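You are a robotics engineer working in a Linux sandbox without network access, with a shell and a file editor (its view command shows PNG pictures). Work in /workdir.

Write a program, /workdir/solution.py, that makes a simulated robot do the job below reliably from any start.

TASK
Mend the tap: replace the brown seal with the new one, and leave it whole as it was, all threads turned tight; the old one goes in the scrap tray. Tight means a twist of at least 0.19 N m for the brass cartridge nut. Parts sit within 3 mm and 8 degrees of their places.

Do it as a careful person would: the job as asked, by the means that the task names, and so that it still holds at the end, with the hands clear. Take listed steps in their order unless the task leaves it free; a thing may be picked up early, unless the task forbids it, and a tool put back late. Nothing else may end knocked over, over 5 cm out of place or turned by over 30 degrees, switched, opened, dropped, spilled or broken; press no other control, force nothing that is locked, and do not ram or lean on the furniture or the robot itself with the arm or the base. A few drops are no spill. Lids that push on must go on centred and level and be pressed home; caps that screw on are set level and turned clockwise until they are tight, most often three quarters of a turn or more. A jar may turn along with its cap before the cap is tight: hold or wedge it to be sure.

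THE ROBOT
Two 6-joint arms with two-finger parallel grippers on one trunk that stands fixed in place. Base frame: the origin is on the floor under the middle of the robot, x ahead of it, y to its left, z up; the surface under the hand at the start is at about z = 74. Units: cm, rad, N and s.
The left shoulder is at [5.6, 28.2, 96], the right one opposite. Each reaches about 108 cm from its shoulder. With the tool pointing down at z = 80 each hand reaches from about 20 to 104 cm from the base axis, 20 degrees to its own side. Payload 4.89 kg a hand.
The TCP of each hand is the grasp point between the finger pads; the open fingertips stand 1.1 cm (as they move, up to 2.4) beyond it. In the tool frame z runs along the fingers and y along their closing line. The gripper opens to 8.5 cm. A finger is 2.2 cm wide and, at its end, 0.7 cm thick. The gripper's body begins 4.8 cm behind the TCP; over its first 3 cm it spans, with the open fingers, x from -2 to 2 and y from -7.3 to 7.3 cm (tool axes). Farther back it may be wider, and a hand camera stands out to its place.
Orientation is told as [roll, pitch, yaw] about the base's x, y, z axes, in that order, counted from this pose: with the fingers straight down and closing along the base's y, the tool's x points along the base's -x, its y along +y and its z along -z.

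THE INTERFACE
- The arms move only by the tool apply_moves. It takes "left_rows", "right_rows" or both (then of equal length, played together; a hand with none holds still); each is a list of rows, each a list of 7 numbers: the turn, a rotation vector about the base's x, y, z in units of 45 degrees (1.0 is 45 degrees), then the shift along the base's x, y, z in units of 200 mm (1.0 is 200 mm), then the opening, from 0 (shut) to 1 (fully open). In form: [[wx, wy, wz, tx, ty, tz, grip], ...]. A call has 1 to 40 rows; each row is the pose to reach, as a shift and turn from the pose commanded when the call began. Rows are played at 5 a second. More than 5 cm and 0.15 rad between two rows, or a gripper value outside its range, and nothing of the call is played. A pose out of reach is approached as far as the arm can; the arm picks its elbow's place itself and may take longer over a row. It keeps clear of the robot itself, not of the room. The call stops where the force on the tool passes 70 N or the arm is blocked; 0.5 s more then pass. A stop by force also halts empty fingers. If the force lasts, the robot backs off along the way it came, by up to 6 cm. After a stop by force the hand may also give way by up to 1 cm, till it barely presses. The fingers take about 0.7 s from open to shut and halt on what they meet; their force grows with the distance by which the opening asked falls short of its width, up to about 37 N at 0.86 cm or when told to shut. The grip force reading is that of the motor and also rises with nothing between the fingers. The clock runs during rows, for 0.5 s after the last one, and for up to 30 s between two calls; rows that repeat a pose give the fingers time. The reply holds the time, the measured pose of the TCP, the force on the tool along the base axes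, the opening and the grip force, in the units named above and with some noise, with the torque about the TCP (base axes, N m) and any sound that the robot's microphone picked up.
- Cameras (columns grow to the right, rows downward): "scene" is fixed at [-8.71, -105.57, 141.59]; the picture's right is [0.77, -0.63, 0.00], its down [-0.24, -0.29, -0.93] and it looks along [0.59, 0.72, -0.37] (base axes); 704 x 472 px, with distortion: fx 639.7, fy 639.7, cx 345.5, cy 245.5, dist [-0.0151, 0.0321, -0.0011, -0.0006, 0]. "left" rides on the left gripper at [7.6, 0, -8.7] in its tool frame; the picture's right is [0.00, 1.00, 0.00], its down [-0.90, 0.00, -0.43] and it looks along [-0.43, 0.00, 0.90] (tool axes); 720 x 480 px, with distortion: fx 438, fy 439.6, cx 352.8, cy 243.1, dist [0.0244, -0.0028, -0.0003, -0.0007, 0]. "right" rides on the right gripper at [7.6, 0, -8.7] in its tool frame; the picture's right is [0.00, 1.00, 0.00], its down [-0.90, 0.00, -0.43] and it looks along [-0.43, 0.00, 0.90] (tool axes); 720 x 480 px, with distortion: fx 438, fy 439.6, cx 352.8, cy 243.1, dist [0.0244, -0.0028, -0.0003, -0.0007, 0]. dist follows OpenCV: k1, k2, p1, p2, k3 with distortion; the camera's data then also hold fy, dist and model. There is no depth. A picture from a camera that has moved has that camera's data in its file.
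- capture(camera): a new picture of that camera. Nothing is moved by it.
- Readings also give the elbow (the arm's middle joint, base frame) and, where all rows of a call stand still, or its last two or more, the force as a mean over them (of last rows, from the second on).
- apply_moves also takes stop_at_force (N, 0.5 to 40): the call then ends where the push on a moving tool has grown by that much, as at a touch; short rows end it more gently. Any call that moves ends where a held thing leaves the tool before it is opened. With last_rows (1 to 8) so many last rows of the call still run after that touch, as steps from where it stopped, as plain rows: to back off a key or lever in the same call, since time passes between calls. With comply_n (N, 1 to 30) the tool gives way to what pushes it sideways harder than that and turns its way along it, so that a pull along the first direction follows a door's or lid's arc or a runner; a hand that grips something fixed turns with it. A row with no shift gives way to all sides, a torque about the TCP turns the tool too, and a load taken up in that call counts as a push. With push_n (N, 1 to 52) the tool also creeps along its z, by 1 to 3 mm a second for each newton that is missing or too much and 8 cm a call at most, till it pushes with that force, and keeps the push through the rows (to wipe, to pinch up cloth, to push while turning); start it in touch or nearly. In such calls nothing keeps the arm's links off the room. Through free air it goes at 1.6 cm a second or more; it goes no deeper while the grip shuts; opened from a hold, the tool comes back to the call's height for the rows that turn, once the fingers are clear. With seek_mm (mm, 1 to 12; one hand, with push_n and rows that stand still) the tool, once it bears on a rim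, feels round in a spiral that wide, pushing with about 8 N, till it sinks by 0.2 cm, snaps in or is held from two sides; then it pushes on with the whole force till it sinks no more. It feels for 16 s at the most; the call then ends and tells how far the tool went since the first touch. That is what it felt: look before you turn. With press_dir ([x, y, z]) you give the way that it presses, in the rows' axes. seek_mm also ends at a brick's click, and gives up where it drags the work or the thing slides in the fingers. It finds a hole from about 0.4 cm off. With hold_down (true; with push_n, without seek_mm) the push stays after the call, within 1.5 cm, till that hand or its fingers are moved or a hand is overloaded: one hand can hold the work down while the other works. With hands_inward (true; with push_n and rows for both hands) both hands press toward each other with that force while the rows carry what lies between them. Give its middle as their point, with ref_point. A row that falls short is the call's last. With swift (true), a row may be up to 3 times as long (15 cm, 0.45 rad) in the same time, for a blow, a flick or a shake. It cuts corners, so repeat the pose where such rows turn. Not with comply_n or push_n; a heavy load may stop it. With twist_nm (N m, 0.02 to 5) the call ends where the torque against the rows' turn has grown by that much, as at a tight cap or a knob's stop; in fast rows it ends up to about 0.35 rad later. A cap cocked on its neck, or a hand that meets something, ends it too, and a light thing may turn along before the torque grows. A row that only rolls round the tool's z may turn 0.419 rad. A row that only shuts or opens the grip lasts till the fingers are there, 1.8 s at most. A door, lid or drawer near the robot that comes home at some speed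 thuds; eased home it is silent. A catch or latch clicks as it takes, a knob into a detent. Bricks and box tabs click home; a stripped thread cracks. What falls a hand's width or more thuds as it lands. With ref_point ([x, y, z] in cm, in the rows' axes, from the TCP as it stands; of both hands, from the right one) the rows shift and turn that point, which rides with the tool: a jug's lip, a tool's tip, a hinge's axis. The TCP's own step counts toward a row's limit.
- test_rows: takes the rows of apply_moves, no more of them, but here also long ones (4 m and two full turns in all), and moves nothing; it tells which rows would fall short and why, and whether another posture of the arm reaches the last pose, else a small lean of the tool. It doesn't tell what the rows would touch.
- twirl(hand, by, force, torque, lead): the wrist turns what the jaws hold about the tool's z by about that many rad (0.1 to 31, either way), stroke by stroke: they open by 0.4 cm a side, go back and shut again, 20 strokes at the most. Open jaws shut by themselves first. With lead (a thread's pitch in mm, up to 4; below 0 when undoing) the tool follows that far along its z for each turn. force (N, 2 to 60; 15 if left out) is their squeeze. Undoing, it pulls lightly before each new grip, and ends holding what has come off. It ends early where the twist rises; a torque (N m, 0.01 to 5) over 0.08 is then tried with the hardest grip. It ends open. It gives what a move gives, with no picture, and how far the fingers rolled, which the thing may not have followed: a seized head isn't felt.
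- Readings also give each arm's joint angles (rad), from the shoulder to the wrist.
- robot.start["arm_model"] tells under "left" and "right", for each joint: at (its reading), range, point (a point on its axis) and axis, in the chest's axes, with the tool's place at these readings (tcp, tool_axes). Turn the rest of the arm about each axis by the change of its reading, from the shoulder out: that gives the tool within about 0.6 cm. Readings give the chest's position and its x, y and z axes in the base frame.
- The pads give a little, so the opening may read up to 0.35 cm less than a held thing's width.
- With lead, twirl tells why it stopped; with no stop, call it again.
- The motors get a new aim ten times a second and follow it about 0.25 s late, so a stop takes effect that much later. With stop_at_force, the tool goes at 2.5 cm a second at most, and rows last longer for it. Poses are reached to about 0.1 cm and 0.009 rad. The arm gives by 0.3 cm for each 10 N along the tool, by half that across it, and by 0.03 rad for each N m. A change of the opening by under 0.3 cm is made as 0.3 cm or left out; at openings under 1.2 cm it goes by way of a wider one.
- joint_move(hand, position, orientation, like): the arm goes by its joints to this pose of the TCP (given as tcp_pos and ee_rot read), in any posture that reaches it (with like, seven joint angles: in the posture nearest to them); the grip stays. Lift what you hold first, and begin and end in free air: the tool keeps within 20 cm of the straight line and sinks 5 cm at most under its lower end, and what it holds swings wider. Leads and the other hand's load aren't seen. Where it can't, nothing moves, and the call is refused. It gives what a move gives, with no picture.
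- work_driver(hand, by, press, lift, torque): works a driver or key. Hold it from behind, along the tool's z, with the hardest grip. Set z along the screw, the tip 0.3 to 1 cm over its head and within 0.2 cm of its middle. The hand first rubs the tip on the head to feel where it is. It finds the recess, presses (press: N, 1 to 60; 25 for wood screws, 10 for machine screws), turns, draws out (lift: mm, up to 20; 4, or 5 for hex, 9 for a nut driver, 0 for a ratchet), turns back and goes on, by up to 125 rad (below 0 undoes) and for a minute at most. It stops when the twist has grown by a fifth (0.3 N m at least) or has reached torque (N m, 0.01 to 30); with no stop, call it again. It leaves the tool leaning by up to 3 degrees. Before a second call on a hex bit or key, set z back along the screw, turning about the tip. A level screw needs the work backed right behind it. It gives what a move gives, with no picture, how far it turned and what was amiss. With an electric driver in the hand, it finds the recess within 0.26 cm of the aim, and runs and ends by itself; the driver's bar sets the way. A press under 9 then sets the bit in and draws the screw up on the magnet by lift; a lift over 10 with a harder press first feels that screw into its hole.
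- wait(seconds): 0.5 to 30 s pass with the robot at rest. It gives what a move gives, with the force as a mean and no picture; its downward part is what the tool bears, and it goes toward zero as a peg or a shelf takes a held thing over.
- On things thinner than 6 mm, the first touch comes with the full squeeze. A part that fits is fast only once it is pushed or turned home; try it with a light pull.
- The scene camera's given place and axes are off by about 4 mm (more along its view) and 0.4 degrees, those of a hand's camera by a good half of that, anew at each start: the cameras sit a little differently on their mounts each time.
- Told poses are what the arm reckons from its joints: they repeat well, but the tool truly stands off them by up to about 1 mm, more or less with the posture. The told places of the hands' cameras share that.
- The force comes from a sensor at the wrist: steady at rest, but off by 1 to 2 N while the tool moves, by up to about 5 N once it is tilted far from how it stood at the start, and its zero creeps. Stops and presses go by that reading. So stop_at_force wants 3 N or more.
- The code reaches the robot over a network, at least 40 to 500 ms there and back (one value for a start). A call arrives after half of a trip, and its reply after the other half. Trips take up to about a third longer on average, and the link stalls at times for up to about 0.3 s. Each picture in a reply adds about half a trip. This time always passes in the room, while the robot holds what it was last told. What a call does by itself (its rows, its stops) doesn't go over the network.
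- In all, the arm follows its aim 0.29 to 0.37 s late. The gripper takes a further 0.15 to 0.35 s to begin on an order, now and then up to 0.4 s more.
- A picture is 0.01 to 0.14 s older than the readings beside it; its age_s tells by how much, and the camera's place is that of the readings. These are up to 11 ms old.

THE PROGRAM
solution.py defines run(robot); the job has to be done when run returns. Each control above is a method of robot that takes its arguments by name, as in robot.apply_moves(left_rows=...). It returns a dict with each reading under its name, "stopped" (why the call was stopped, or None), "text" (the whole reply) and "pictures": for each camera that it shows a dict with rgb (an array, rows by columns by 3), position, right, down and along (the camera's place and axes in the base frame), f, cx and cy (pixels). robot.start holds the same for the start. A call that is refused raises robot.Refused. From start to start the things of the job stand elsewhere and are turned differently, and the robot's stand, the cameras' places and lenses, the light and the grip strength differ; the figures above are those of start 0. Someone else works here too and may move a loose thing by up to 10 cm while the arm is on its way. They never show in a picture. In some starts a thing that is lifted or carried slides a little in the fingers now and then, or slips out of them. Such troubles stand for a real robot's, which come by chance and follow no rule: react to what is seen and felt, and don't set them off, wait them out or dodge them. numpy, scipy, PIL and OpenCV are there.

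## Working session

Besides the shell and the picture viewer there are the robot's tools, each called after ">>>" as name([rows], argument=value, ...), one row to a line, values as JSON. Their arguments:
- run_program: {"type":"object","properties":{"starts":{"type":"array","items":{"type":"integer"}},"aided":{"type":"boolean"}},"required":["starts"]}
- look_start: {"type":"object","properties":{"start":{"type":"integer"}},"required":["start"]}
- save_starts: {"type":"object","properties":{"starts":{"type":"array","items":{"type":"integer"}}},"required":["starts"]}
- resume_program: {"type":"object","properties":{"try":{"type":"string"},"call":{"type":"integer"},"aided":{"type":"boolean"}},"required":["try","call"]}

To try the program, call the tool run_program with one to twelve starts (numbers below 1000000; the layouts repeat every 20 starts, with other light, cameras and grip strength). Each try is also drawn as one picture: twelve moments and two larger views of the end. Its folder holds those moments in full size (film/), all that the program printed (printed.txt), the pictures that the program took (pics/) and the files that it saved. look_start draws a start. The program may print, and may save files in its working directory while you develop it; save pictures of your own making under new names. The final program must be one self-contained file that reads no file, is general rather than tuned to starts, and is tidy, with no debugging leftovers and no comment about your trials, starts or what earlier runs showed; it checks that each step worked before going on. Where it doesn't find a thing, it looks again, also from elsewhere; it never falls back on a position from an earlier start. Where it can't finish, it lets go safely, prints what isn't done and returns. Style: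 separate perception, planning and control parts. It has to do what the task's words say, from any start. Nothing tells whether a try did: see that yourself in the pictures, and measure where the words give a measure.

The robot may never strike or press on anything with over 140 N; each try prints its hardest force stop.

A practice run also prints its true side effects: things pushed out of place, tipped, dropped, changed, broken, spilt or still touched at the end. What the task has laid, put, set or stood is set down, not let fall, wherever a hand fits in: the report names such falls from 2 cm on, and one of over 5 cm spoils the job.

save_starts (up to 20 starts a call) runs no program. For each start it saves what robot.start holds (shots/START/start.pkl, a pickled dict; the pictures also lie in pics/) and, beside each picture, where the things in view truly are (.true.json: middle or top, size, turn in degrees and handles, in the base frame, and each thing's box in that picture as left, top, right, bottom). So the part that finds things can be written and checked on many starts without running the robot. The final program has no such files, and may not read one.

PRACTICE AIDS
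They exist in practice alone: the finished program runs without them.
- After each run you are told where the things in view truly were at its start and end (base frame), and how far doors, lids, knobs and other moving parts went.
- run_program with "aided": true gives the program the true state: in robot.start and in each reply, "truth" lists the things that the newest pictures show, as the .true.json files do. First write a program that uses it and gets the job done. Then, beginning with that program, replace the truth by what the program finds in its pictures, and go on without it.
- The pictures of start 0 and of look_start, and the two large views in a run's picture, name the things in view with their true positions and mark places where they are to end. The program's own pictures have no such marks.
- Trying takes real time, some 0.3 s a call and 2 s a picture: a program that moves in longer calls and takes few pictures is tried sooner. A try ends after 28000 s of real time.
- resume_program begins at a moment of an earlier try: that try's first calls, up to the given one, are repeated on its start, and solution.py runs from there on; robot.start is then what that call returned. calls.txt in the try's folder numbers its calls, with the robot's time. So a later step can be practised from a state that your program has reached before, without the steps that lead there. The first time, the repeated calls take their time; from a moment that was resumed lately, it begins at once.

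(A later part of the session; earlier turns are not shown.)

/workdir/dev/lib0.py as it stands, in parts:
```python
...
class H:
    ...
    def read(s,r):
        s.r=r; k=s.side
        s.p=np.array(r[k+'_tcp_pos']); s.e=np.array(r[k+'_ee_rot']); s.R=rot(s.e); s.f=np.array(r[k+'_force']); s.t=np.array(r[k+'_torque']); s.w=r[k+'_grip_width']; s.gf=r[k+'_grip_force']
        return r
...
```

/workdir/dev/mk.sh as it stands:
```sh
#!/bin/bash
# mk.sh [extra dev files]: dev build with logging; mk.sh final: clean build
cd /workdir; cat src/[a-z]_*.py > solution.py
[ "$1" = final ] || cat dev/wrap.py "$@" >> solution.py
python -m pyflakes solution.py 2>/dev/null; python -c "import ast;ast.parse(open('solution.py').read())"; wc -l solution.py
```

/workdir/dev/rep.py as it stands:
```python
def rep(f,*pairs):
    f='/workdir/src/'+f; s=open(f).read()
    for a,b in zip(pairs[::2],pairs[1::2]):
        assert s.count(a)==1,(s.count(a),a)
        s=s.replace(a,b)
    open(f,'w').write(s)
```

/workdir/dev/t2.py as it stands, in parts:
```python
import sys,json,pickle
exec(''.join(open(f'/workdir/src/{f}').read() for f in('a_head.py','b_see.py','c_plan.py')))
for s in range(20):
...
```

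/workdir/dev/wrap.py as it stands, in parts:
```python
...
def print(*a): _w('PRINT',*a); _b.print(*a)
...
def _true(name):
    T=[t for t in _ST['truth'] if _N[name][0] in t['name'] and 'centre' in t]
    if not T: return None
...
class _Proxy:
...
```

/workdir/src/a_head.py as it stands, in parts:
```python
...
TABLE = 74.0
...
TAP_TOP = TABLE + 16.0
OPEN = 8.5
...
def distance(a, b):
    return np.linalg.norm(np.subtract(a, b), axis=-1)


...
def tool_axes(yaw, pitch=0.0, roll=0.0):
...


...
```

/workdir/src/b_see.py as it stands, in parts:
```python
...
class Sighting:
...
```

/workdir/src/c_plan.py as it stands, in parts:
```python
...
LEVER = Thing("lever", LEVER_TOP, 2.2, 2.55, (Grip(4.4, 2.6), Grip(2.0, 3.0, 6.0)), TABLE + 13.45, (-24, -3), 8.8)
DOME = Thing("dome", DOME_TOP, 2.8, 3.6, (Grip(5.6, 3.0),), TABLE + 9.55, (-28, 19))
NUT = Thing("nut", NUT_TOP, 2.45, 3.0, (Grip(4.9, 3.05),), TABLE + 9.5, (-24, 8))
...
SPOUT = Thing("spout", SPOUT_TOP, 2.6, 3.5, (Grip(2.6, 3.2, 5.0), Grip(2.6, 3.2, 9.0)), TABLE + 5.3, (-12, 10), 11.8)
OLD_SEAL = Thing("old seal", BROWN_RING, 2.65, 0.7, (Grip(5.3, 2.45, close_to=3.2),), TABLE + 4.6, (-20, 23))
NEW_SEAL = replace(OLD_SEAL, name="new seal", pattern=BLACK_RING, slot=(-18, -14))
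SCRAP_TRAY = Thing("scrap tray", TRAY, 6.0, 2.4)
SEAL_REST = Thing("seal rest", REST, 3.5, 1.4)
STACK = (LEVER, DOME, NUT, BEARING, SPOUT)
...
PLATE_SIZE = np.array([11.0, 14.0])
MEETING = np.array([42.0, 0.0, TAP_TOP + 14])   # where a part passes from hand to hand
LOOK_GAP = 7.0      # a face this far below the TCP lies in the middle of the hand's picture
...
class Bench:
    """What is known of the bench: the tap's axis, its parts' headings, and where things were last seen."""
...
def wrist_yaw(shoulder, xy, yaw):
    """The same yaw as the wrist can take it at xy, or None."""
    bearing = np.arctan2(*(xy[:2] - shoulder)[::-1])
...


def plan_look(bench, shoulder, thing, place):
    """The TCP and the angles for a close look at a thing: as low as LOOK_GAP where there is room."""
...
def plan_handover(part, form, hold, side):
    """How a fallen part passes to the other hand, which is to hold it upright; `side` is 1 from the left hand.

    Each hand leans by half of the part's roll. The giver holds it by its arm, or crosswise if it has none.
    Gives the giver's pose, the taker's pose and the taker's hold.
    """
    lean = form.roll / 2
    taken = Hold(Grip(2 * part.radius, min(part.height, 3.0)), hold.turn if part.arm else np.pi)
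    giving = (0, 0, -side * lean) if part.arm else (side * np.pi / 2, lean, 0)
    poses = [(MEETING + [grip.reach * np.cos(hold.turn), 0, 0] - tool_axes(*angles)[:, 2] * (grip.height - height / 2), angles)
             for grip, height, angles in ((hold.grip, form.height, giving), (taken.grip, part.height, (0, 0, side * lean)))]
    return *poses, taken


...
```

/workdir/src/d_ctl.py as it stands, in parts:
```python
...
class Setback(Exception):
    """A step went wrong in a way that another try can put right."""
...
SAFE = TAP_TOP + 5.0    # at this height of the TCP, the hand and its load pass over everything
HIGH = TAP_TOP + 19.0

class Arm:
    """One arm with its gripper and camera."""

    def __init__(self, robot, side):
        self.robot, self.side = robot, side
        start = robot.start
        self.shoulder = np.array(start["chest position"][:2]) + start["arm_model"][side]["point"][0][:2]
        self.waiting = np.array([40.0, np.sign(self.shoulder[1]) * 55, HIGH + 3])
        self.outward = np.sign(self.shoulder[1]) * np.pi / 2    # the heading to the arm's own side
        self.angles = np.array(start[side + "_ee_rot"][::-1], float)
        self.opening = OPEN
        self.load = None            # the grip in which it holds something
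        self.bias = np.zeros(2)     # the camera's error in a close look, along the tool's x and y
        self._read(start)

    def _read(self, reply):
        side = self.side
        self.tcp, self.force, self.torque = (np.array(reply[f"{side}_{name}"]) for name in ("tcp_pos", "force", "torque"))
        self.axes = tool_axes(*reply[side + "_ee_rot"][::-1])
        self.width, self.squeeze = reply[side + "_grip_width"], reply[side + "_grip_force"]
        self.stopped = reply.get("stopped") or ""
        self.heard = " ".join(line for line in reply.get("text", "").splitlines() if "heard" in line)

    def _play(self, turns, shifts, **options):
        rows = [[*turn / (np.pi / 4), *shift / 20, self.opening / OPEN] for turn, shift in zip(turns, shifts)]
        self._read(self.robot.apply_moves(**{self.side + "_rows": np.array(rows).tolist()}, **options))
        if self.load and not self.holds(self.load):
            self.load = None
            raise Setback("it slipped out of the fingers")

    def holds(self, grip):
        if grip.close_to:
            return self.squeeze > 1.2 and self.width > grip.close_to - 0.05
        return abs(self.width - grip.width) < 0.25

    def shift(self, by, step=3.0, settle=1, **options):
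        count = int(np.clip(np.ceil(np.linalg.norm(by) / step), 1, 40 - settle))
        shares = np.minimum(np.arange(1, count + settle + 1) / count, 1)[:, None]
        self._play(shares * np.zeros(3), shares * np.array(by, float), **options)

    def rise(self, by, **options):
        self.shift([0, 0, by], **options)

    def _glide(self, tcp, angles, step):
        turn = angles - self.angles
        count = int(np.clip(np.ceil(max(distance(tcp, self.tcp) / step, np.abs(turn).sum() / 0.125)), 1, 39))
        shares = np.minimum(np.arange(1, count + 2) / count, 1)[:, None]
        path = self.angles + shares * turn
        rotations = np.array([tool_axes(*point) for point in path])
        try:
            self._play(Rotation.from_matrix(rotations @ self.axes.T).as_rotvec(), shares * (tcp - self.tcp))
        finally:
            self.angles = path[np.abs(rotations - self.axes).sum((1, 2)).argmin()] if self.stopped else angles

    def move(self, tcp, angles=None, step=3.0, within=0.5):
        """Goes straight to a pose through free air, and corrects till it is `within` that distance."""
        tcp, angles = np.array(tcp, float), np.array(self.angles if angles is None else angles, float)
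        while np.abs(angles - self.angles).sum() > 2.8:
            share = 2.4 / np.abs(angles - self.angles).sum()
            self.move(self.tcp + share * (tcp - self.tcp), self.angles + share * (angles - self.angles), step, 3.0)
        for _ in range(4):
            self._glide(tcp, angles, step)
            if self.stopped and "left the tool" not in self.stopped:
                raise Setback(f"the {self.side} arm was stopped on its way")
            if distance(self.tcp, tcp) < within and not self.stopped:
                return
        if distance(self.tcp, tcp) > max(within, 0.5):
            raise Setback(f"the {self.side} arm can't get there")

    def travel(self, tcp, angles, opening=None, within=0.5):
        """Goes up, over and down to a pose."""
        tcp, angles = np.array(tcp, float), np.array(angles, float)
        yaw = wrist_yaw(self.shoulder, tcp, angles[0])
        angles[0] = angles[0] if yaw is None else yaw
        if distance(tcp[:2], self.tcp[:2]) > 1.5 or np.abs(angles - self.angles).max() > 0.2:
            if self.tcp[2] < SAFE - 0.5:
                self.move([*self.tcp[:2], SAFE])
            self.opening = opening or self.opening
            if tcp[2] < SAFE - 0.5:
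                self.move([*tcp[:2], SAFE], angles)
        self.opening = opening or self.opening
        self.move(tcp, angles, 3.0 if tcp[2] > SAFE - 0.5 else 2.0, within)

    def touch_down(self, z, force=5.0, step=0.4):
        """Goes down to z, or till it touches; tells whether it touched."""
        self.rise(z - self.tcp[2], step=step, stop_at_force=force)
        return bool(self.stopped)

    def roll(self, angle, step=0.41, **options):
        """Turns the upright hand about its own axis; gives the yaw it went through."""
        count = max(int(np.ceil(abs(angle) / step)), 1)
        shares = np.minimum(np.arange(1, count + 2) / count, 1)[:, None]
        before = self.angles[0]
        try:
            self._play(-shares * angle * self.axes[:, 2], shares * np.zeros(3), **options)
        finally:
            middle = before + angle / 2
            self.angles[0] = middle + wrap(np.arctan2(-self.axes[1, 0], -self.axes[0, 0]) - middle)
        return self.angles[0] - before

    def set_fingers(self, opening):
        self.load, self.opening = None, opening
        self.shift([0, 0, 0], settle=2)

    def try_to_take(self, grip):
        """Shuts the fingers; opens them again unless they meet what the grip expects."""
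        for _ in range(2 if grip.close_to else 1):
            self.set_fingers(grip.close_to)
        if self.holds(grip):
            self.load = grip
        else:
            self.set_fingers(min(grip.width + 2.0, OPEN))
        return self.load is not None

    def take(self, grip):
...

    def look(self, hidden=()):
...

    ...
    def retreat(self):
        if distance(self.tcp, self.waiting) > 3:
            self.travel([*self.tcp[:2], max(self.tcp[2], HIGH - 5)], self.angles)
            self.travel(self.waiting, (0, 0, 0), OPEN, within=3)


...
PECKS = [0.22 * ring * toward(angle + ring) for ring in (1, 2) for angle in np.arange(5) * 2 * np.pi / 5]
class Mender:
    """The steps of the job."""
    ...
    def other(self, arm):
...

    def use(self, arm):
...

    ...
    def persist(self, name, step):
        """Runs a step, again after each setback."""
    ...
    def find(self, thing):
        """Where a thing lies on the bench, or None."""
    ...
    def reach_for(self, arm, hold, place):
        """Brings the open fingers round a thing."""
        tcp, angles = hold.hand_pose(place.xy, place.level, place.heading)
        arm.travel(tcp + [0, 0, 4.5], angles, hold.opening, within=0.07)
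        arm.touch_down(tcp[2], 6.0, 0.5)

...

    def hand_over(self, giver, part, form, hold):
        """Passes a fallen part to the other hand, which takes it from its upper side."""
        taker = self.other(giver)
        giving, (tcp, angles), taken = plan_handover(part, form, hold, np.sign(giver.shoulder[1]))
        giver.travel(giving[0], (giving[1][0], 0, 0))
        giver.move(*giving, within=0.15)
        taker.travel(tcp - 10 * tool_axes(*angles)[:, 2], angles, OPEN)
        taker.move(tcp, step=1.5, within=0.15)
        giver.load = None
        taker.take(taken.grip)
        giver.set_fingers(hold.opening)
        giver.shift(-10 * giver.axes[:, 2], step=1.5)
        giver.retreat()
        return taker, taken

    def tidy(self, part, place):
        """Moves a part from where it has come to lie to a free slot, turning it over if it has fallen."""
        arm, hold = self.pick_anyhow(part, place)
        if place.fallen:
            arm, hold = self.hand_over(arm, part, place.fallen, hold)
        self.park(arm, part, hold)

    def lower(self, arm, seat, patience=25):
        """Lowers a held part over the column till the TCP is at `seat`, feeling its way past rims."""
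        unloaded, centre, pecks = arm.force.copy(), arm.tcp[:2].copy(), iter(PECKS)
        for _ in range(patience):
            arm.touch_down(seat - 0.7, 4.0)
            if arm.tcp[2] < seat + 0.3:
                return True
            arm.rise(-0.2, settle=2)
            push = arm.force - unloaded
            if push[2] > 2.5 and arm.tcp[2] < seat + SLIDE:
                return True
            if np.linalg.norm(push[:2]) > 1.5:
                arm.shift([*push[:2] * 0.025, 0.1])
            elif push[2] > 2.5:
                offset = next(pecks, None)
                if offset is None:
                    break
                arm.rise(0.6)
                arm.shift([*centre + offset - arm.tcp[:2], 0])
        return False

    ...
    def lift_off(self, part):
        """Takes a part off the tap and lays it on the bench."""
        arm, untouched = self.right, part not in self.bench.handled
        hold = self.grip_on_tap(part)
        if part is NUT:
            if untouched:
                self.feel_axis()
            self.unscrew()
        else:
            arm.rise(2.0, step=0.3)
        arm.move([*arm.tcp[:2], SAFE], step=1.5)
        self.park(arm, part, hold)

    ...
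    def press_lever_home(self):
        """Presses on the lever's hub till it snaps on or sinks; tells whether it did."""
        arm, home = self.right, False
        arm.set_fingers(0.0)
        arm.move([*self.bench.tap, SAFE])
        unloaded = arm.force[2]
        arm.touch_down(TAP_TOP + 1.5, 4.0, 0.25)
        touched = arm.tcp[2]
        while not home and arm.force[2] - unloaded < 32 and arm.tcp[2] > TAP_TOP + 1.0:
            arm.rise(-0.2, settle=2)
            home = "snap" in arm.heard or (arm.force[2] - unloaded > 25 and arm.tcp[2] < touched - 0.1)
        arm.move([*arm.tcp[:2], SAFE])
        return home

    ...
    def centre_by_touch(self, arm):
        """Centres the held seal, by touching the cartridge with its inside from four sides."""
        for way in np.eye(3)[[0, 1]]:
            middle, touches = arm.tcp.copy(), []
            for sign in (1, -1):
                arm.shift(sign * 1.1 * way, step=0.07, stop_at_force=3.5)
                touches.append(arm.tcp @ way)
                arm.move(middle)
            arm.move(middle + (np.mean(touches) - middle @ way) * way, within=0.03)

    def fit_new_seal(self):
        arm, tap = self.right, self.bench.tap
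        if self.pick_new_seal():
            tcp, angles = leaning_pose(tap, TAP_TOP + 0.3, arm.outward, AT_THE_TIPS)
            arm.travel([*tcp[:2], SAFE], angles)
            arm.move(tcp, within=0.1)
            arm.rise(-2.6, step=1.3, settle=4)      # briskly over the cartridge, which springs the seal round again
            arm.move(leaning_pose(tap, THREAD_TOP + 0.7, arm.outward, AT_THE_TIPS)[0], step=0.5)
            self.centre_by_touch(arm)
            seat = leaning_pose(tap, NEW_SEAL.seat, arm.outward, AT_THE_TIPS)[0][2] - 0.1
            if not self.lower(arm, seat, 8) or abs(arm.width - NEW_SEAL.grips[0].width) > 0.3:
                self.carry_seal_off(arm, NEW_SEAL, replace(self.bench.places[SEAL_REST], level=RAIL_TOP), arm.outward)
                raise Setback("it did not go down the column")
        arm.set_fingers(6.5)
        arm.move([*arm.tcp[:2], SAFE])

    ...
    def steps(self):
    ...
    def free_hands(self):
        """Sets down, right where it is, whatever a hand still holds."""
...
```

```bash
cd /workdir && cat > dev/f.sh <<'E'
#!/bin/bash
sed -E 's/ e\[[^]]*\]//; s/ tz[^ ]*//; s/force on.*//; s/LOOK .*>/LOOK /; s/held thing left.*/LEFT/' | cut -c1-${1:-150}
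E
chmod +x dev/f.sh; for s in 7 9 11 12; do echo == $s; awk '/STEP fit/{p=1} /STEP put back/{p=0} p&&/centre_by_touch| lower /' runs/041_start$s/log.txt | dev/f.sh | sed -E 's/ a3.2.* g[0-9.]+//' | (if [ $s = 7 ]; then cat; else tail -n 5; fi); done; grep -B3 -A1 'PRINT Try' runs/041_start{9,11}/log.txt -h | dev/f.sh
```

```text
== 7
171 R centre_by_touch 417.8 p[68.37, 8.04, 86.71] f[0.9, -0.2, -1.6] [68.4, 9.0, 85.7] T3 Y179 in[-0.18, 0.03, 1.38] SR 9  
172 R centre_by_touch 419.2 p[68.0, 7.98, 86.67] f[1.8, 0.1, -2.1] [68.1, 8.9, 85.7] T2 Y179 in[-0.19, 0.11, 1.32]  
173 R centre_by_touch 422.1 p[67.59, 7.98, 86.68] f[2.5, 0.3, -2.0] [67.6, 8.9, 85.6] T2 Y179 in[-0.28, 0.01, 1.39] SR 10  
174 R centre_by_touch 423.5 p[68.03, 8.02, 86.75] f[1.4, 0.1, -1.7] [68.1, 8.9, 85.7] T2 Y179 in[-0.28, 0.07, 1.34]  
175 R centre_by_touch 424.9 p[67.93, 7.97, 86.64] f[1.2, 0.3, -1.9] [68.0, 8.9, 85.6] T3 Y179 in[-0.23, 0.07, 1.38]  
176 R centre_by_touch 426.3 p[67.94, 7.97, 86.75] f[1.4, 0.0, -1.9] [68.0, 8.9, 85.7] T3 Y179 in[-0.24, 0.06, 1.38]  
177 R centre_by_touch 427.7 p[68.04, 8.01, 86.67] f[1.7, 0.2, -1.9] [68.1, 8.9, 85.6] T2 Y-180 in[-0.29, 0.07, 1.36]  
178 R centre_by_touch 429.1 p[67.95, 7.96, 86.69] f[1.6, 0.1, -1.6] [68.0, 8.9, 85.6] T3 Y179 in[-0.27, 0.05, 1.41]  
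179 R centre_by_touch 431.8 p[67.96, 8.42, 86.69] f[1.4, -0.7, -1.6] [68.0, 9.3, 85.7] T3 Y179 in[-0.22, 0.04, 1.31] SR 9  
180 R centre_by_touch 433.2 p[67.98, 7.99, 86.69] f[1.6, -0.1, -1.8] [68.0, 8.9, 85.7] T2 Y-180 in[-0.22, 0.03, 1.33]  
181 R centre_by_touch 435.8 p[67.92, 7.67, 86.65] f[1.5, 0.9, -1.5] [68.0, 8.6, 85.6] T2 Y-180 in[-0.25, 0.09, 1.38] SR 8  
182 R centre_by_touch 437.2 p[68.02, 7.9, 86.74] f[1.5, -0.1, -1.8] [68.1, 8.8, 85.7] T3 Y179 in[-0.25, 0.07, 1.35]  
183 R centre_by_touch 438.6 p[67.95, 8.09, 86.74] f[1.2, -0.1, -2.0] [68.0, 9.0, 85.7] T3 Y-180 in[-0.25, 0.05, 1.36]  
184 R centre_by_touch 440.0 p[67.92, 8.08, 86.63] f[1.4, -0.2, -1.8] [68.0, 9.0, 85.6] T3 Y-180 in[-0.23, 0.08, 1.36]  
185 R centre_by_touch 441.4 p[67.97, 7.97, 86.72] f[1.4, -0.2, -1.5] [68.0, 8.9, 85.7] T2 Y179 in[-0.23, 0.03, 1.36]  
186 R centre_by_touch 442.8 p[67.94, 8.08, 86.72] f[1.8, -0.1, -1.8] [68.0, 9.0, 85.7] T3 Y179 in[-0.22, 0.05, 1.36]  
187 R lower 447.6 p[67.97, 8.1, 80.02] f[1.3, -0.1, -1.3] [68.0, 9.0, 79.0] T0 Y179 in[-0.24, 0.02, 1.34] SR 19  
== 9
245 R centre_by_touch 526.1 p[63.11, -1.95, 86.6] f[0.9, 0.5, 0.4] [63.1, -1.1, 85.5] T0 Y-179 in[-0.34, -0.0, 1.35]  
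246 R centre_by_touch 527.2 p[62.99, -1.97, 86.61] f[1.3, 0.6, 0.5] [63.0, -1.1, 85.5] T0 Y-179 in[-0.33, 0.01, 1.37]  
247 R centre_by_touch 528.4 p[63.02, -1.89, 86.57] f[1.3, 0.6, 0.4] [63.0, -1.0, 85.5] T0 Y-179 in[-0.29, -0.02, 1.36]  
248 R centre_by_touch 529.6 p[63.01, -1.88, 86.59] f[1.6, 0.4, 0.4] [63.0, -1.0, 85.5] T1 Y-180 in[-0.3, -0.02, 1.37]  
249 R lower 534.2 p[62.99, -1.85, 80.02] f[1.4, 0.9, 1.4] [63.0, -1.1, 79.0] T0 Y-177 in[-0.33, 0.0, 1.22] SR 19  
== 11
190 R lower 393.9 p[63.1, -1.79, 85.72] f[1.2, 1.4, -0.5] [63.0, -1.0, 84.7] T1 Y179 in[-0.31, -0.09, 1.25]  
191 R lower 395.4 p[63.08, -1.84, 84.57] f[1.9, 1.2, -1.5] [63.0, -1.0, 83.5] T1 Y179 in[-0.32, -0.07, 1.32] SR 5  
192 R lower 396.8 p[63.12, -1.79, 84.49] f[0.0, 2.4, 0.1] [63.0, -1.0, 83.4] T1 Y179 in[-0.36, -0.11, 1.3]  
193 R lower 397.9 p[63.11, -1.79, 84.48] f[2.0, 0.9, -1.3] [63.0, -1.0, 83.4] T1 Y179 in[-0.35, -0.1, 1.29]  
194 R lower 401.2 p[63.1, -1.77, 80.02] f[2.0, 1.1, 0.2] [63.1, -1.0, 79.0] T1 Y179 in[-0.32, 0.0, 1.24] SR 14  
== 12
185 R centre_by_touch 397.2 p[73.06, -6.9, 86.61] f[-1.3, -0.1, 0.0] [73.0, -6.0, 85.6] T0 Y-178 in[-0.23, -0.06, 1.33]  
186 R centre_by_touch 398.3 p[72.93, -6.94, 86.59] f[-0.9, -0.3, 0.2] [72.9, -6.0, 85.6] T0 Y-178 in[-0.19, -0.03, 1.35]  
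187 R lower 399.8 p[72.97, -6.93, 85.81] f[-1.1, 0.1, 0.0] [73.0, -6.0, 84.8] T0 Y-178 in[-0.21, 0.03, 1.36] SR 4  
188 R lower 401.2 p[72.97, -6.95, 85.63] f[-1.3, 0.0, 0.6] [73.0, -6.0, 84.6] T0 Y-179 in[-0.22, 0.02, 1.38]  
189 R lower 405.1 p[72.98, -6.92, 79.99] f[-1.9, 0.1, 2.0] [73.0, -6.0, 79.0] T0 Y-179 in[-0.2, 0.01, 1.34] SR 17  
89 R unscrew 186.5 p[62.99, -0.98, 87.23] f[0.8, -0.5, 0.0] a0.0 w4.93 g37.4 [63.0, -1.0, 85.7] T1 Y-39 in[0.02, -0.0, 1.53]  
90 R unscrew 188.5 p[63.0, -0.99, 88.29] f[0.4, -0.7, -1.3] a0.0 w4.93 g36.9 [63.0, -1.0, 86.7] T1 Y-39 in[0.01, -0.01, 1.59]  
91 R lift_off 190.1 p[62.95, -0.98, 94.94] f[0.3, -0.6, -0.2] a0.0 w3.81 g0.0 [63.0, -0.9, 86.0] T7 Y-35 in[-0.03, -0.05, 8.94] SR 6  LEFT
PRINT Trying again to take off the nut: it slipped out of the fingers.
92 R find 195.5 p[57.94, -1.06, 105.01] f[0.4, -0.5, -0.4] a8.5 w8.51 g0.0 [63.0, -0.9, 86.0] T7 Y-35 in[-4.98, 0.12, 19.03]  
--
203 R reach_for 419.3 p[47.78, 13.02, 77.19] f[-0.6, 0.1, 0.2] a4.6 w4.64 g0.0 [50.99, 9.14, 75.7] T1 Y130 in[-5.03, -0.08, 1.51]  
204 R pick_for_fitting 421.3 p[47.78, 13.02, 77.19] f[-0.5, 0.3, 0.3] a0.0 w2.59 g36.7 [50.99, 9.14, 75.7] T1 Y130 in[-5.03, -0.08, 1.51]  
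205 R put_on 422.9 p[47.76, 13.03, 88.43] f[-0.1, -0.2, 0.0] a0.0 w0.0 g26.3 [50.71, 9.44, 75.7] T1 Y132 in[-4.62, -0.15, 12.74] SR 4  LEFT
PRINT Trying again to put back the spout: it slipped out of the fingers.
206 R find 424.4 p[47.76, 13.02, 95.03] f[-0.2, 0.3, -0.1] a0.0 w0.0 g27.0 [50.71, 9.44, 75.7] T1 Y132 in[-4.6, -0.14, 19.34]  
```

```bash
cd /workdir && cat > dev/mid.py <<'E'
import sys,re
# mid.py run 'STEP regex' body.py : dev build that resumes before the given step
L=open(f'/workdir/runs/{sys.argv[1]}/log.txt').read().splitlines()
i=next(i for i,l in enumerate(L) if l.startswith('STEP') and re.search(sys.argv[2],l))
st=[l for l in L[:i] if l.startswith('STATE')][-1][6:]
open('/workdir/dev/_mid.py','w').write('''
_S='''+st+'''
_T={t.name:t for t in (*STACK,OLD_SEAL,NEW_SEAL,SCRAP_TRAY,SEAL_REST)}
def _mender(robot):
    m=Mender(_Proxy(robot)); b=m.bench=Bench(np.array(_S['tap'])); m.right.bias=np.array(_S['bias'])
    b.headings={_T[k]:v for k,v in _S['headings'].items()}; b.handled={_T[k] for k in _S['handled']}
    b.places={_T[k]:Sighting(np.array(v[0]),v[1],v[2],1.0) for k,v in _S['places'].items()}
    for a,g in zip((m.left,m.right),_S['angles']): a.angles=np.array(g); a.opening=a.width
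    _ST.update(left=m.left,right=m.right); return m
def _steps(m,a,b=None):
    S=list(m.steps()); f=lambda x:next(i for i,s in enumerate(S) if x in s[0])
    for n,s in S[f(a):f(b or a)+1]: m.persist(n,s)
'''+open(sys.argv[3]).read())
print('resume at call',eval(st)['n'])
import os; os.system('/workdir/dev/mk.sh dev/_mid.py')
E
cat > dev/x1.py <<'E'
def run(robot):
    m=_mender(robot); a=m.right; b=m.bench
    a.travel([50,-20,100],(0,0,0)); rng=np.random.default_rng(0); c=a.tcp.copy(); E=[]
    for i in range(16):
        d=rng.uniform(-1,1,3)*(0.1 if i<8 else 5); a.shift(d); c+=d; E.append(a.tcp-c)
    print(np.round(E,2).T.tolist())
    print(robot.apply_moves(right_rows=[[0,0,0,0,0,0.01,1]])['text'])
    for part,grip,h in ((LEVER,LEVER.grips[1],2.55),(DOME,DOME.grips[0],3.6),(NUT,NUT.grips[0],3.0),(SPOUT,SPOUT.grips[0],3.5)):
        _ST['watch']=part.name
        form=replace(part,roll=np.pi,grips=(grip,),height=h)
        p=m.find(part)
        try: m.tidy(part,replace(p,fallen=form))
        except Setback as e: print(part.name,e); m.free_hands()
        print(part.name,_true(part.name))
    m.use(a)
    for part in (LEVER,DOME,NUT,SPOUT):
        _ST['watch']=part.name; t=_true(part.name)
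        if not t: continue
        p=Sighting(b.places[part].xy,TABLE,b.places[part].heading,1)
        a.travel(*plan_look(b,a.shoulder,part,p),OPEN); a.look()
    a.travel([b.tap[0]-26,b.tap[1]+8,HIGH-4],(0,0,0)); a.look()
E
python dev/mid.py 041_start12 'old seal' dev/x1.py
```

```text
1204 solution.py
resume at call 128
```

>>> resume_program(try="041_start12", call=128, aided=true)

```text
start 12: the program crashed; ended at 339 s after 39 calls; force stops 0; side effects: tap lever is still touched; picture: runs/042_start12/film.png
truly, at the start (base frame, cm): new seal middle [76.2, -34.0, 75.7], turned -121.0 degrees; chrome spout middle [70.0, -2.4, 81.0], turned -140.0 degrees; white bearing ring middle [73.0, -6.0, 83.2], turned -90.0 degrees; chrome dome middle [73.0, -6.0, 85.4], turned -90.0 degrees; tap lever middle [69.7, -6.0, 88.7], turned -90.0 degrees; brown seal middle [73.0, -6.0, 79.0], turned -90.0 degrees; scrap tray top [76.0, 24.0, 74.4], turned -90.0 degrees; scrap tray middle [76.0, 24.0, 75.2], turned -90.0 degrees
truly, at the end (base frame, cm): new seal middle [76.2, -34.0, 75.7], turned -121.0 degrees; chrome spout middle [58.1, 7.5, 75.7], turned -141.0 degrees; white bearing ring middle [60.0, -7.0, 74.3], turned -89.0 degrees; chrome dome middle [45.0, 12.9, 75.8], turned -90.0 degrees; tap lever middle [38.9, -0.3, 103.8], turned 87.0 degrees; brown seal middle [73.0, -6.0, 78.9], turned -90.0 degrees; scrap tray top [76.0, 24.0, 74.4], turned -90.0 degrees
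96]
left_ee_rot: [-0.002, 0.0, 0.0]
left_force: [-1.0, 0.0, -0.4]
left_torque: [0.0, -0.1, 0.0]
left_grip_width: 8.51
left_grip_force: 0.2
left_joint angles: [-0.744, -0.37, 0.0, 1.927, 1.557, 1.569, -0.744]
left_elbow: [-4.78, 31.11, 135.59]
right_tcp_pos: [63.21, -19.77, 103.72]
right_ee_rot: [-0.001, -0.001, -0.003]
right_force: [0.2, 0.1, -0.1]
right_torque: [-0.02, 0.04, -0.01]
right_grip_width: 8.47
right_grip_force: 0.0
right_joint angles: [0.152, 0.279, 0.0, 1.522, 1.803, 1.573, 0.154]
right_elbow: [17.5, -39.51, 136.92]
right joints allow a turn about the tool's z of: [2.793, -3.142]
chest position: [0.0, -0.01, 95.98]
chest axes: [[1.0, 0.0, 0.0], [0.0, 1.0, 0.0], [0.0, 0.0, 1.0]]
Traceback (most recent call last):
  File "solution.py", line 1195, in run
    try: m.tidy(part,replace(p,fallen=form))
         ~~~~~~^^^^^^^^^^^^^^^^^^^^^^^^^^^^^
  File "solution.py", line 771, in tidy
    self.park(arm, part, hold)
    ~~~~~~~~~^^^^^^^^^^^^^^^^^
  File "solution.py", line 740, in park
    self.lay_down(arm, hold, slot)
    ~~~~~~~~~~~~~^^^^^^^^^^^^^^^^^
  File "solution.py", line 732, in lay_down
    arm.travel(tcp + [0, 0, 5.0], angles)
    ~~~~~~~~~~^^^^^^^^^^^^^^^^^^^^^^^^^^^
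  File "solution.py", line 547, in travel
    self.move([*tcp[:2], SAFE], angles)
    ~~~~~~~~~^^^^^^^^^^^^^^^^^^^^^^^^^^
  File "solution.py", line 529, in move
    self._glide(tcp, angles, step)
    ~~~~~~~~~~~^^^^^^^^^^^^^^^^^^^
  File "solution.py", line 518, in _glide
    self._play(Rotation.from_matrix(rotations @ self.axes.T).as_rotvec(), shares * (tcp - self.tcp))
    ~~~~~~~~~~^^^^^^^^^^^^^^^^^^^^^^^^^^^^^^^^^^^^^^^^^^^^^^^^^^^^^^^^^^^^^^^^^^^^^^^^^^^^^^^^^^^^^^
  File "solution.py", line 493, in _play
    self._read(self.robot.apply_moves(**{self.side + "_rows": np.array(rows).tolist()}, **options))
               ~~~~~~~~~~~~~~~~~~~~~~^^^^^^^^^^^^^^^^^^^^^^^^^^^^^^^^^^^^^^^^^^^^^^^^^^^^^^^^^^^^^
  File "solution.py", line 1141, in call
    r=getattr(s.r,name)(**k); s.n+=1; _ST['truth']=r.get('truth',[])
Refused: row 1 steps farther than a row can; nothing moved
```

```bash
cd /workdir && head -c 900 runs/042_start12/printed.txt; echo; tail -n 19 runs/042_start12/log.txt | sed -E 's/ tz[^ ]*//' | cut -c1-200; tail -n 30 runs/042_start12/calls.txt | head -3
```

```text
[[0.05, 0.06, 0.04, 0.03, 0.02, 0.01, 0.04, 0.05, 0.06, 0.01, 0.0, 0.02, 0.08, 0.04, -0.0, 0.01], [0.01, 0.0, -0.05, -0.04, 0.03, -0.02, 0.01, 0.02, -0.0, -0.03, -0.02, -0.03, 0.02, 0.02, -0.05, -0.06], [-0.01, 0.01, -0.01, -0.02, -0.04, -0.06, 0.03, 0.03, -0.03, -0.07, 0.02, 0.01, -0.03, -0.06, -0.03, -0.06]]
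time_s: 296.8
left_tcp_pos: [39.99, 55.0, 111.96]
left_ee_rot: [-0.002, 0.0, 0.0]
left_force: [-1.0, 0.0, -0.4]
left_torque: [0.0, -0.1, 0.0]
left_grip_width: 8.51
left_grip_force: 0.2
left_joint angles: [-0.744, -0.37, 0.0, 1.927, 1.557, 1.569, -0.744]
left_elbow: [-4.78, 31.11, 135.59]
right_tcp_pos: [63.21, -19.77, 103.72]
right_ee_rot: [-0.001, -0.001, -0.003]
right_force: [0.2, 0.1, -0.1]
right_torque: [-0.02, 0.04, -0.01]
right_grip_width: 8.47
right_grip_force: 0.0
right_joint angles: [0.152, 0.279, 0.0, 1.522, 1.803, 1.573, 0.154]
right_elbow: [17.5, -39.51, 136.92]
right j
20 R look_closely 301.3 p[49.01, -9.11, 83.53] e[0.0, 0.0, -0.01] f[0.3, 0.0, -0.2] a8.5 w8.47 g0.1 [49.0, -9.26, 75.3] T0 Y179 in[-0.03, -0.16, 8.23]  
21 LOOK find>look_closely
  SEE lever [49.2, -9.6] L74.0 h179.2 score 0.97 err[0.04, -0.03] 0.2 T0 z75.3
22 R reach_for 303.4 p[48.98, -9.1, 95.01] e[-0.0, -0.0, -0.01] f[0.7, -0.2, -0.5] a8.5 w8.47 g0.1 [49.0, -9.26, 75.3] T0 Y179 in[0.06, -0.08, 19.71]  
23 R reach_for 304.7 p[43.08, -9.24, 94.99] e[0.0, 0.0, -0.01] f[0.8, -0.2, -0.4] a4.0 w4.03 g0.1 [49.0, -9.26, 75.3] T0 Y179 in[-5.96, 0.01, 19.68]  
24 R reach_for 307.1 p[43.02, -9.19, 81.49] e[0.0, 0.0, -0.01] f[0.2, -0.2, 0.5] a4.0 w4.03 g0.1 [49.0, -9.26, 75.3] T0 Y179 in[-6.0, 0.0, 6.17]  
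25 R reach_for 309.9 p[43.05, -9.17, 77.0] e[0.0, 0.0, -0.01] f[0.2, 0.5, 0.4] a4.0 w4.03 g0.0 [49.0, -9.26, 75.3] T0 Y179 in[-5.96, -0.02, 1.68]  
26 R pick_anyhow 311.8 p[43.05, -9.17, 77.01] e[0.0, 0.0, -0.02] f[-0.1, 0.2, 0.6] a0.0 w1.96 g44.7 [49.0, -9.36, 75.3] T0 Y179 in[-5.96, -0.07, 1.69]  
27 R hand_over 314.0 p[43.01, -9.12, 95.04] e[-0.0, -0.0, -0.01] f[0.5, -0.1, -1.2] a0.0 w1.96 g44.6 [49.0, -9.26, 93.3] T0 Y179 in[-5.99, -0.06, 1.75]  
28 R hand_over 315.9 p[36.02, -1.75, 104.01] e[0.0, 0.0, -0.0] f[-0.2, -0.1, -1.4] a0.0 w1.96 g45.0 [42.0, -1.8, 102.3] T0 Y-180 in[-5.98, -0.04, 1.71]  
29 R hand_over 319.6 p[35.94, -1.81, 103.98] e[1.57, -0.01, -0.0] f[-3.0, -0.3, 0.4] a0.0 w1.96 g45.0 [38.53, 3.2, 104.0] T90 Y-87 in[-2.57, 0.0, 5.02]  
30 L hand_over 323.6 p[41.99, 11.29, 104.02] e[-1.57, 0.0, 0.0] f[-2.7, 2.2, -0.7] a8.5 w8.51 g0.0 [38.53, 3.2, 104.0] T90 Y-87 in[3.49, -0.0, 8.08]  
31 L hand_over 325.9 p[42.02, 1.25, 103.97] e[-1.57, -0.0, -0.0] f[-3.1, 1.4, -0.4] a8.5 w8.51 g0.0 [38.63, 3.2, 103.9] T90 Y-87 in[3.4, 0.05, -1.93]  
32 L hand_over 328.3 p[42.02, 1.27, 103.96] e[-1.57, -0.0, -0.0] f[-2.1, -1.0, -0.7] a0.0 w4.4 g44.3 [39.32, 3.16, 104.0] T90 Y-99 in[2.71, -0.06, -1.88]  
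33 R hand_over 330.5 p[36.0, -1.75, 103.96] e[1.57, -0.01, -0.0] f[-2.9, -0.5, 0.9] a4.0 w3.96 g0.1 [39.32, 3.16, 103.9] T90 Y-99 in[-3.29, -0.08, 4.93]  
34 R hand_over 332.8 p[35.96, -11.79, 103.92] e[1.57, -0.01, -0.0] f[-2.0, 0.1, 1.0] a4.0 w3.96 g0.0 [39.32, 3.16, 103.9] T90 Y-99 in[-3.28, -0.05, 14.97]  
35 R hand_over 334.0 p[35.97, -11.75, 104.03] e[1.58, 0.0, 0.0] f[-2.7, 0.2, 0.4] a4.0 w3.96 g0.1 [39.26, 3.17, 103.9] T90 Y-98 in[-3.35, -0.2, 14.9]  
36 R hand_over 338.1 p[40.02, -54.99, 112.11] e[-0.0, 0.0, -0.0] f[0.3, 0.2, -0.1] a8.5 w8.51 g0.0 [39.26, 3.17, 103.9] T90 Y-98 in[0.86, 58.18, 8.04]  
37 L lay_down 339.2 p[42.14, 1.09, 103.88] e[-1.55, 0.0, -0.0] f[-2.2, 1.3, -0.6] a0.0 w4.4 g44.8 [35.6, -0.18, 103.8] T91 Y-2 in[6.53, 0.05, 1.31]  
137 283.8 s apply_moves
138 284.9 s apply_moves
139 286.3 s apply_moves
```

View /workdir/runs/042_start12/film.png

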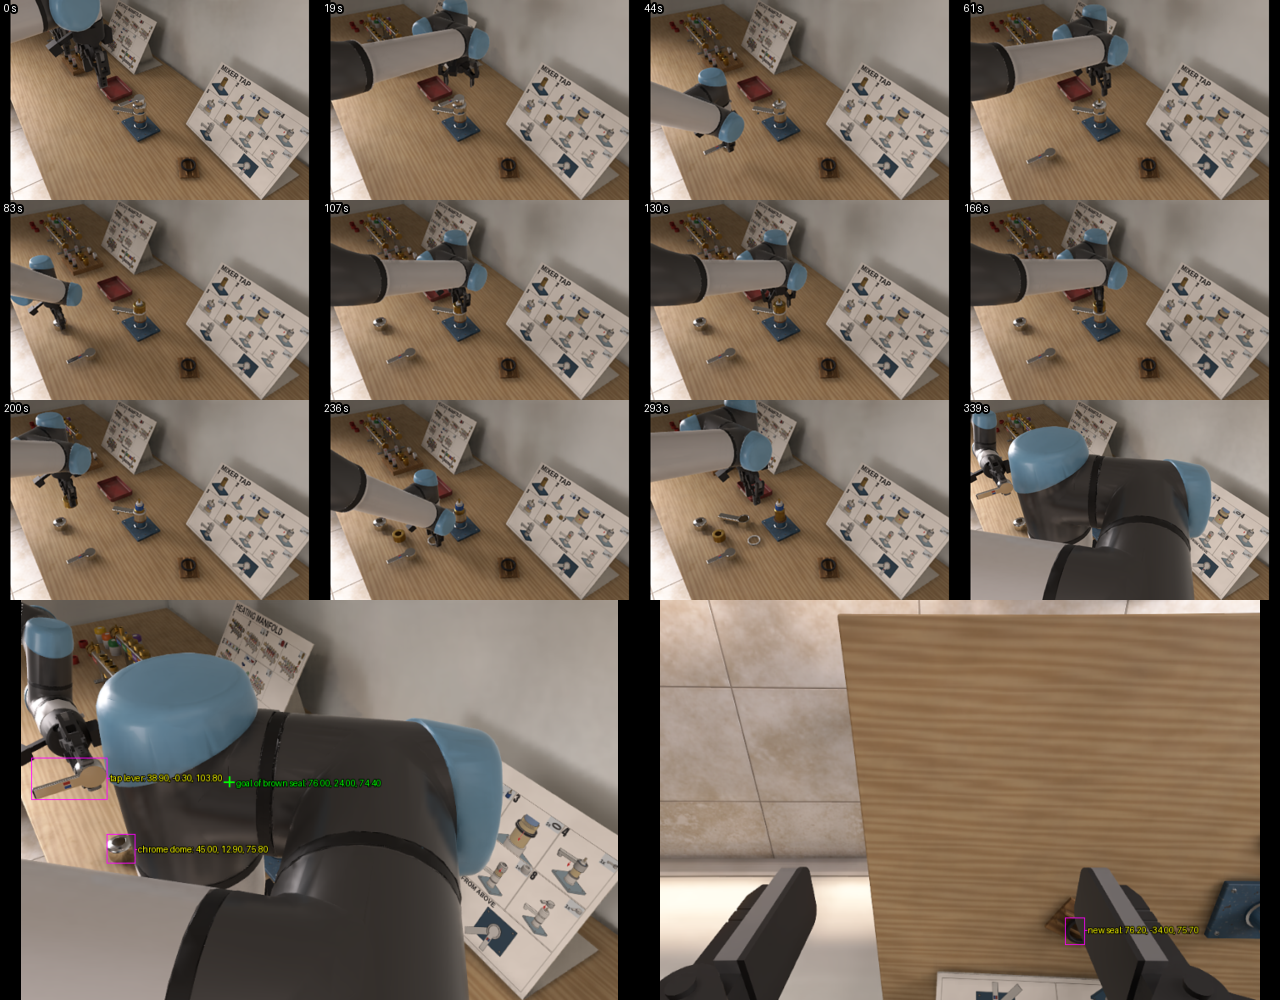

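```bash
cd /workdir && cat > dev/x2.py <<'E'
def run(robot):
    print([l for l in robot.start['text'].splitlines() if ':' not in l[:22] or 'joint' in l])
    for rows in ([[i*0.15,0,0,0.025*i,-0.04*i,-0.035*i,0] for i in range(1,14)],[[i*0.15,0,0,0,0.1*i,0,0] for i in range(1,14)]):
        print(robot.test_rows(left_rows=rows)['text'][:600])
E
dev/mk.sh dev/x2.py; tail -n 3 runs/042_start12/calls.txt
```

```text
1175 solution.py
164 334.0 s apply_moves
165 338.1 s apply_moves
166 339.2 s apply_moves
```

>>> resume_program(try="042_start12", call=165)

```text
start 12: the program ran to its end; ended at 338 s after 2 calls; force stops 0; side effects: tap lever is still touched; picture: runs/043_start12/film.png
truly, at the start (base frame, cm): new seal middle [76.2, -34.0, 75.7], turned -121.0 degrees; chrome spout middle [70.0, -2.4, 81.0], turned -140.0 degrees; white bearing ring middle [73.0, -6.0, 83.2], turned -90.0 degrees; chrome dome middle [73.0, -6.0, 85.4], turned -90.0 degrees; tap lever middle [69.7, -6.0, 88.7], turned -90.0 degrees; brown seal middle [73.0, -6.0, 79.0], turned -90.0 degrees; scrap tray top [76.0, 24.0, 74.4], turned -90.0 degrees; scrap tray middle [76.0, 24.0, 75.2], turned -90.0 degrees
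truly, at the end (base frame, cm): new seal middle [76.2, -34.0, 75.7], turned -121.0 degrees; chrome spout middle [58.1, 7.5, 75.7], turned -141.0 degrees; chrome dome middle [45.0, 12.9, 75.8], turned -90.0 degrees; tap lever middle [38.8, -0.1, 103.9], turned -8.0 degrees
['left_joint angles: [0.084, 0.15, 0.0, 2.082, 0.677, -0.079, -1.56]', 'right_joint angles: [-0.74, 0.112, 0.0, 1.508, 4.761, -1.574, 2.405]', "right joints allow a turn about the tool's z of: [0.524, -5.411]"]
left hand would fall short: row 11, 12, 13 (row 11: joint 4 at its end (1 is at the shoulder); short by 1.1 cm and 0.122 rad; another posture of the arm reaches the last pose)
left hand would fall short: row 1, 2, 3, 4, 5, 6, 7, 8, 9, 10, 11, 12, 13 (row 1: the arm can't take that pose from this posture; short by 1.8 cm and 0.105 rad; another posture of the arm reaches the last pose)
```

```bash
cd /workdir && python - <<'E'
import sys,re; sys.path.insert(0,'dev')
from rep import rep
s=open('src/d_ctl.py').read()
a=s.index('class Arm:'); b=s.index('    def touch_down')
s=s[:a]+'''class Arm:
    """One arm with its gripper and camera.

    Each move lands a little off the pose commanded, and the next is counted from the commanded pose.
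    So that pose is kept track of (`aim`, `aim_axes`) beside the measured one (`tcp`, `axes`).
    """

    def __init__(self, robot, side):
        self.robot, self.side = robot, side
        start = robot.start
        self.posture = start[side + "_joint angles"]
        self.shoulder = np.array(start["chest position"][:2]) + start["arm_model"][side]["point"][0][:2]
        self.waiting = np.array([40.0, np.sign(self.shoulder[1]) * 55, HIGH + 3])
        self.outward = np.sign(self.shoulder[1]) * np.pi / 2    # the heading to the arm's own side
        self.angles = np.array(start[side + "_ee_rot"][::-1], float)
        self.opening = OPEN
        self.load = None            # the grip in which it holds something
        self.bias = np.zeros(2)     # the camera's error in a close look, along the tool's x and y
        self._read(start)
        self.aim, self.aim_axes = self.tcp, self.axes

    def _read(self, reply):
        side = self.side
        self.tcp, self.force, self.torque = (np.array(reply[f"{side}_{name}"]) for name in ("tcp_pos", "force", "torque"))
        self.axes = tool_axes(*reply[side + "_ee_rot"][::-1])
        self.width, self.squeeze = reply[side + "_grip_width"], reply[side + "_grip_force"]
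        self.stopped = reply.get("stopped") or ""
        self.heard = " ".join(line for line in reply.get("text", "").splitlines() if "heard" in line)

    def _arrive(self, reply, aim, aim_axes):
        self._read(reply)
        fell_short = self.stopped or distance(self.tcp, aim) > 2.5 or np.abs(self.axes - aim_axes).max() > 0.1
        self.aim, self.aim_axes = (self.tcp, self.axes) if fell_short else (aim, aim_axes)
        if self.load and not self.holds(self.load):
            self.load = None
            raise Setback("it slipped out of the fingers")

    def _play(self, turns, shifts, **options):
        rows = [[*turn / (np.pi / 4), *shift / 20, self.opening / OPEN] for turn, shift in zip(turns, shifts)]
        reply = self.robot.apply_moves(**{self.side + "_rows": np.array(rows).tolist()}, **options)
        self._arrive(reply, self.aim + shifts[-1], Rotation.from_rotvec(turns[-1]).as_matrix() @ self.aim_axes)

    def holds(self, grip):
        if grip.close_to:
            return self.squeeze > 1.2 and self.width > grip.close_to - 0.05
        return abs(self.width - grip.width) < 0.25

    def shift(self, by, step=3.0, settle=1, **options):
        count = int(np.clip(np.ceil(np.linalg.norm(by) / step), 1, 40 - settle))
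        shares = np.minimum(np.arange(1, count + settle + 1) / count, 1)[:, None]
        self._play(shares * np.zeros(3), shares * np.array(by, float), **options)

    def rise(self, by, **options):
        self.shift([0, 0, by], **options)

    def _glide(self, tcp, angles, step):
        turn = angles - self.angles
        count = int(np.clip(np.ceil(max(distance(tcp, self.aim) / step, np.abs(turn).sum() / 0.125)), 1, 39))
        shares = np.minimum(np.arange(1, count + 2) / count, 1)[:, None]
        path = self.angles + shares * turn
        rotations = np.array([tool_axes(*point) for point in path])
        try:
            self._play(Rotation.from_matrix(rotations @ self.aim_axes.T).as_rotvec(), shares * (tcp - self.aim))
        finally:
            self.angles = path[np.abs(rotations - self.aim_axes).sum((1, 2)).argmin()]

    def move(self, tcp, angles=None, step=3.0, within=0.3):
        """Goes straight to a pose through free air."""
        tcp, angles = np.array(tcp, float), np.array(self.angles if angles is None else angles, float)
        while np.abs(angles - self.angles).sum() > 2.8:
            share = 2.4 / np.abs(angles - self.angles).sum()
            self.move(self.aim + share * (tcp - self.aim), self.angles + share * (angles - self.angles), step, 3.0)
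        for _ in range(3):
            self._glide(tcp, angles, step)
            if self.stopped and "left the tool" not in self.stopped:
                raise Setback(f"the {self.side} arm was stopped on its way")
            if distance(self.tcp, tcp) < within and np.abs(self.angles - angles).max() < 0.02:
                self.aim = self.aim + 0.2 * (self.tcp - self.aim)
                return
            self.aim = self.tcp
        raise Setback(f"the {self.side} arm can't get there")

    def lift_clear(self, step=3.0):
        self.move([*self.aim[:2], SAFE], step=step)

    def travel(self, tcp, angles, opening=None, within=0.3):
        """Goes up, over and down to a pose."""
        tcp, angles = np.array(tcp, float), np.array(angles, float)
        yaw = wrist_yaw(self.shoulder, tcp, angles[0])
        angles[0] = angles[0] if yaw is None else yaw
        if distance(tcp[:2], self.aim[:2]) > 1.5 or np.abs(angles - self.angles).max() > 0.2:
            if self.aim[2] < SAFE - 0.5:
                self.lift_clear()
            self.opening = opening or self.opening
            if tcp[2] < SAFE - 0.5:
                self.move([*tcp[:2], SAFE], angles)
        self.opening = opening or self.opening
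        self.move(tcp, angles, 3.0 if tcp[2] > SAFE - 0.5 else 2.0, within)

    def swing(self, tcp, angles):
        """Goes to a pose by the joints, for turns that a straight move can't make."""
        reply = self.robot.joint_move(hand=self.side, position=list(map(float, tcp)),
                                      orientation=list(map(float, angles[::-1])), like=self.posture)
        self.angles = np.array(angles, float)
        self._arrive(reply, np.array(tcp, float), tool_axes(*angles))

'''+s[b:]
s=s.replace(', within=0.07','').replace('arm.move(tcp, within=0.1)','arm.move(tcp)').replace(', within=0.03','')
s=s.replace('arm.move([*arm.tcp[:2], SAFE], step=1.5)','arm.lift_clear(1.5)').replace('arm.move([*arm.tcp[:2], SAFE])','arm.lift_clear()')
a=s.index('    def hand_over'); b=s.index('    def tidy')
s=s[:a]+'''    def hand_over(self, giver, part, form, hold):
        """Passes a fallen part to the other hand, which takes it from its upper side."""
        taker = self.other(giver)
        giving, (tcp, angles), taken = plan_handover(part, form, hold, np.sign(giver.shoulder[1]))
        giver.travel(giver.standby, (giving[1][0], 0, 0))
        try:
            giver.swing(*giving)
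            taker.travel(tcp - 10 * tool_axes(*angles)[:, 2], angles, OPEN)
            taker.move(tcp, step=1.5)
            taker.take(taken.grip)
            giver.set_fingers(hold.opening)
        finally:
            self.part_hands(giver, taker)
        giver.retreat()
        return taker, taken

    @staticmethod
    def part_hands(giver, taker):
        """Draws the hands apart after a handover, and points them down again."""
        load, taker.load = taker.load, None
        taker.shift(-12 * taker.axes[:, 2], step=1.5)
        taker.move(taker.standby, (0, 0, 0))
        giver.swing(giver.standby, (0, 0, 0))
        taker.load = load

'''+s[b:]
open('src/d_ctl.py','w').write(s)
rep('d_ctl.py','self.rise(z - self.tcp[2], step=step','self.rise(z - self.aim[2], step=step','self._play(-shares * angle * self.axes[:, 2]','self._play(-shares * angle * self.aim_axes[:, 2]',
'np.arctan2(-self.axes[1, 0], -self.axes[0, 0])','np.arctan2(-self.aim_axes[1, 0], -self.aim_axes[0, 0])',
'unloaded, centre, pecks = arm.force.copy(), arm.tcp[:2].copy(), iter(PECKS)','unloaded, centre, pecks = arm.force, arm.aim[:2], iter(PECKS)','centre + offset - arm.tcp[:2]','centre + offset - arm.aim[:2]',
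'middle, touches = arm.tcp.copy(), []','middle, touches = arm.aim, []',
'''        self.outward =''','''        self.standby = np.array([MEETING[0], np.sign(self.shoulder[1]) * 22, MEETING[2] - 6])
        self.outward =''',
'self.travel([*self.tcp[:2], max(self.tcp[2], HIGH - 5)], self.angles)','self.move([*self.aim[:2], max(self.aim[2], HIGH - 5)])')
rep('c_plan.py','''    Each hand leans by half of the part's roll. The giver holds it by its arm, or crosswise if it has none.
''','''    The taker leans by 45 degrees and the giver by the rest of the part's roll.
    The giver holds the part by its arm, or crosswise to the taker if it has none.
''','lean = form.roll / 2','lean = form.roll - np.pi / 4','(0, 0, side * lean)))]','(0, 0, side * np.pi / 4)))]','[42.0, 0.0, TAP_TOP + 14]','[44.0, 0.0, TAP_TOP + 28]')
s=open('dev/x1.py').read().split('\n'); open('dev/x1.py','w').write('\n'.join(s[:2]+s[6:]))
E
python dev/mid.py 041_start12 'old seal' dev/x1.py
```

```text
1235 solution.py
resume at call 128
```

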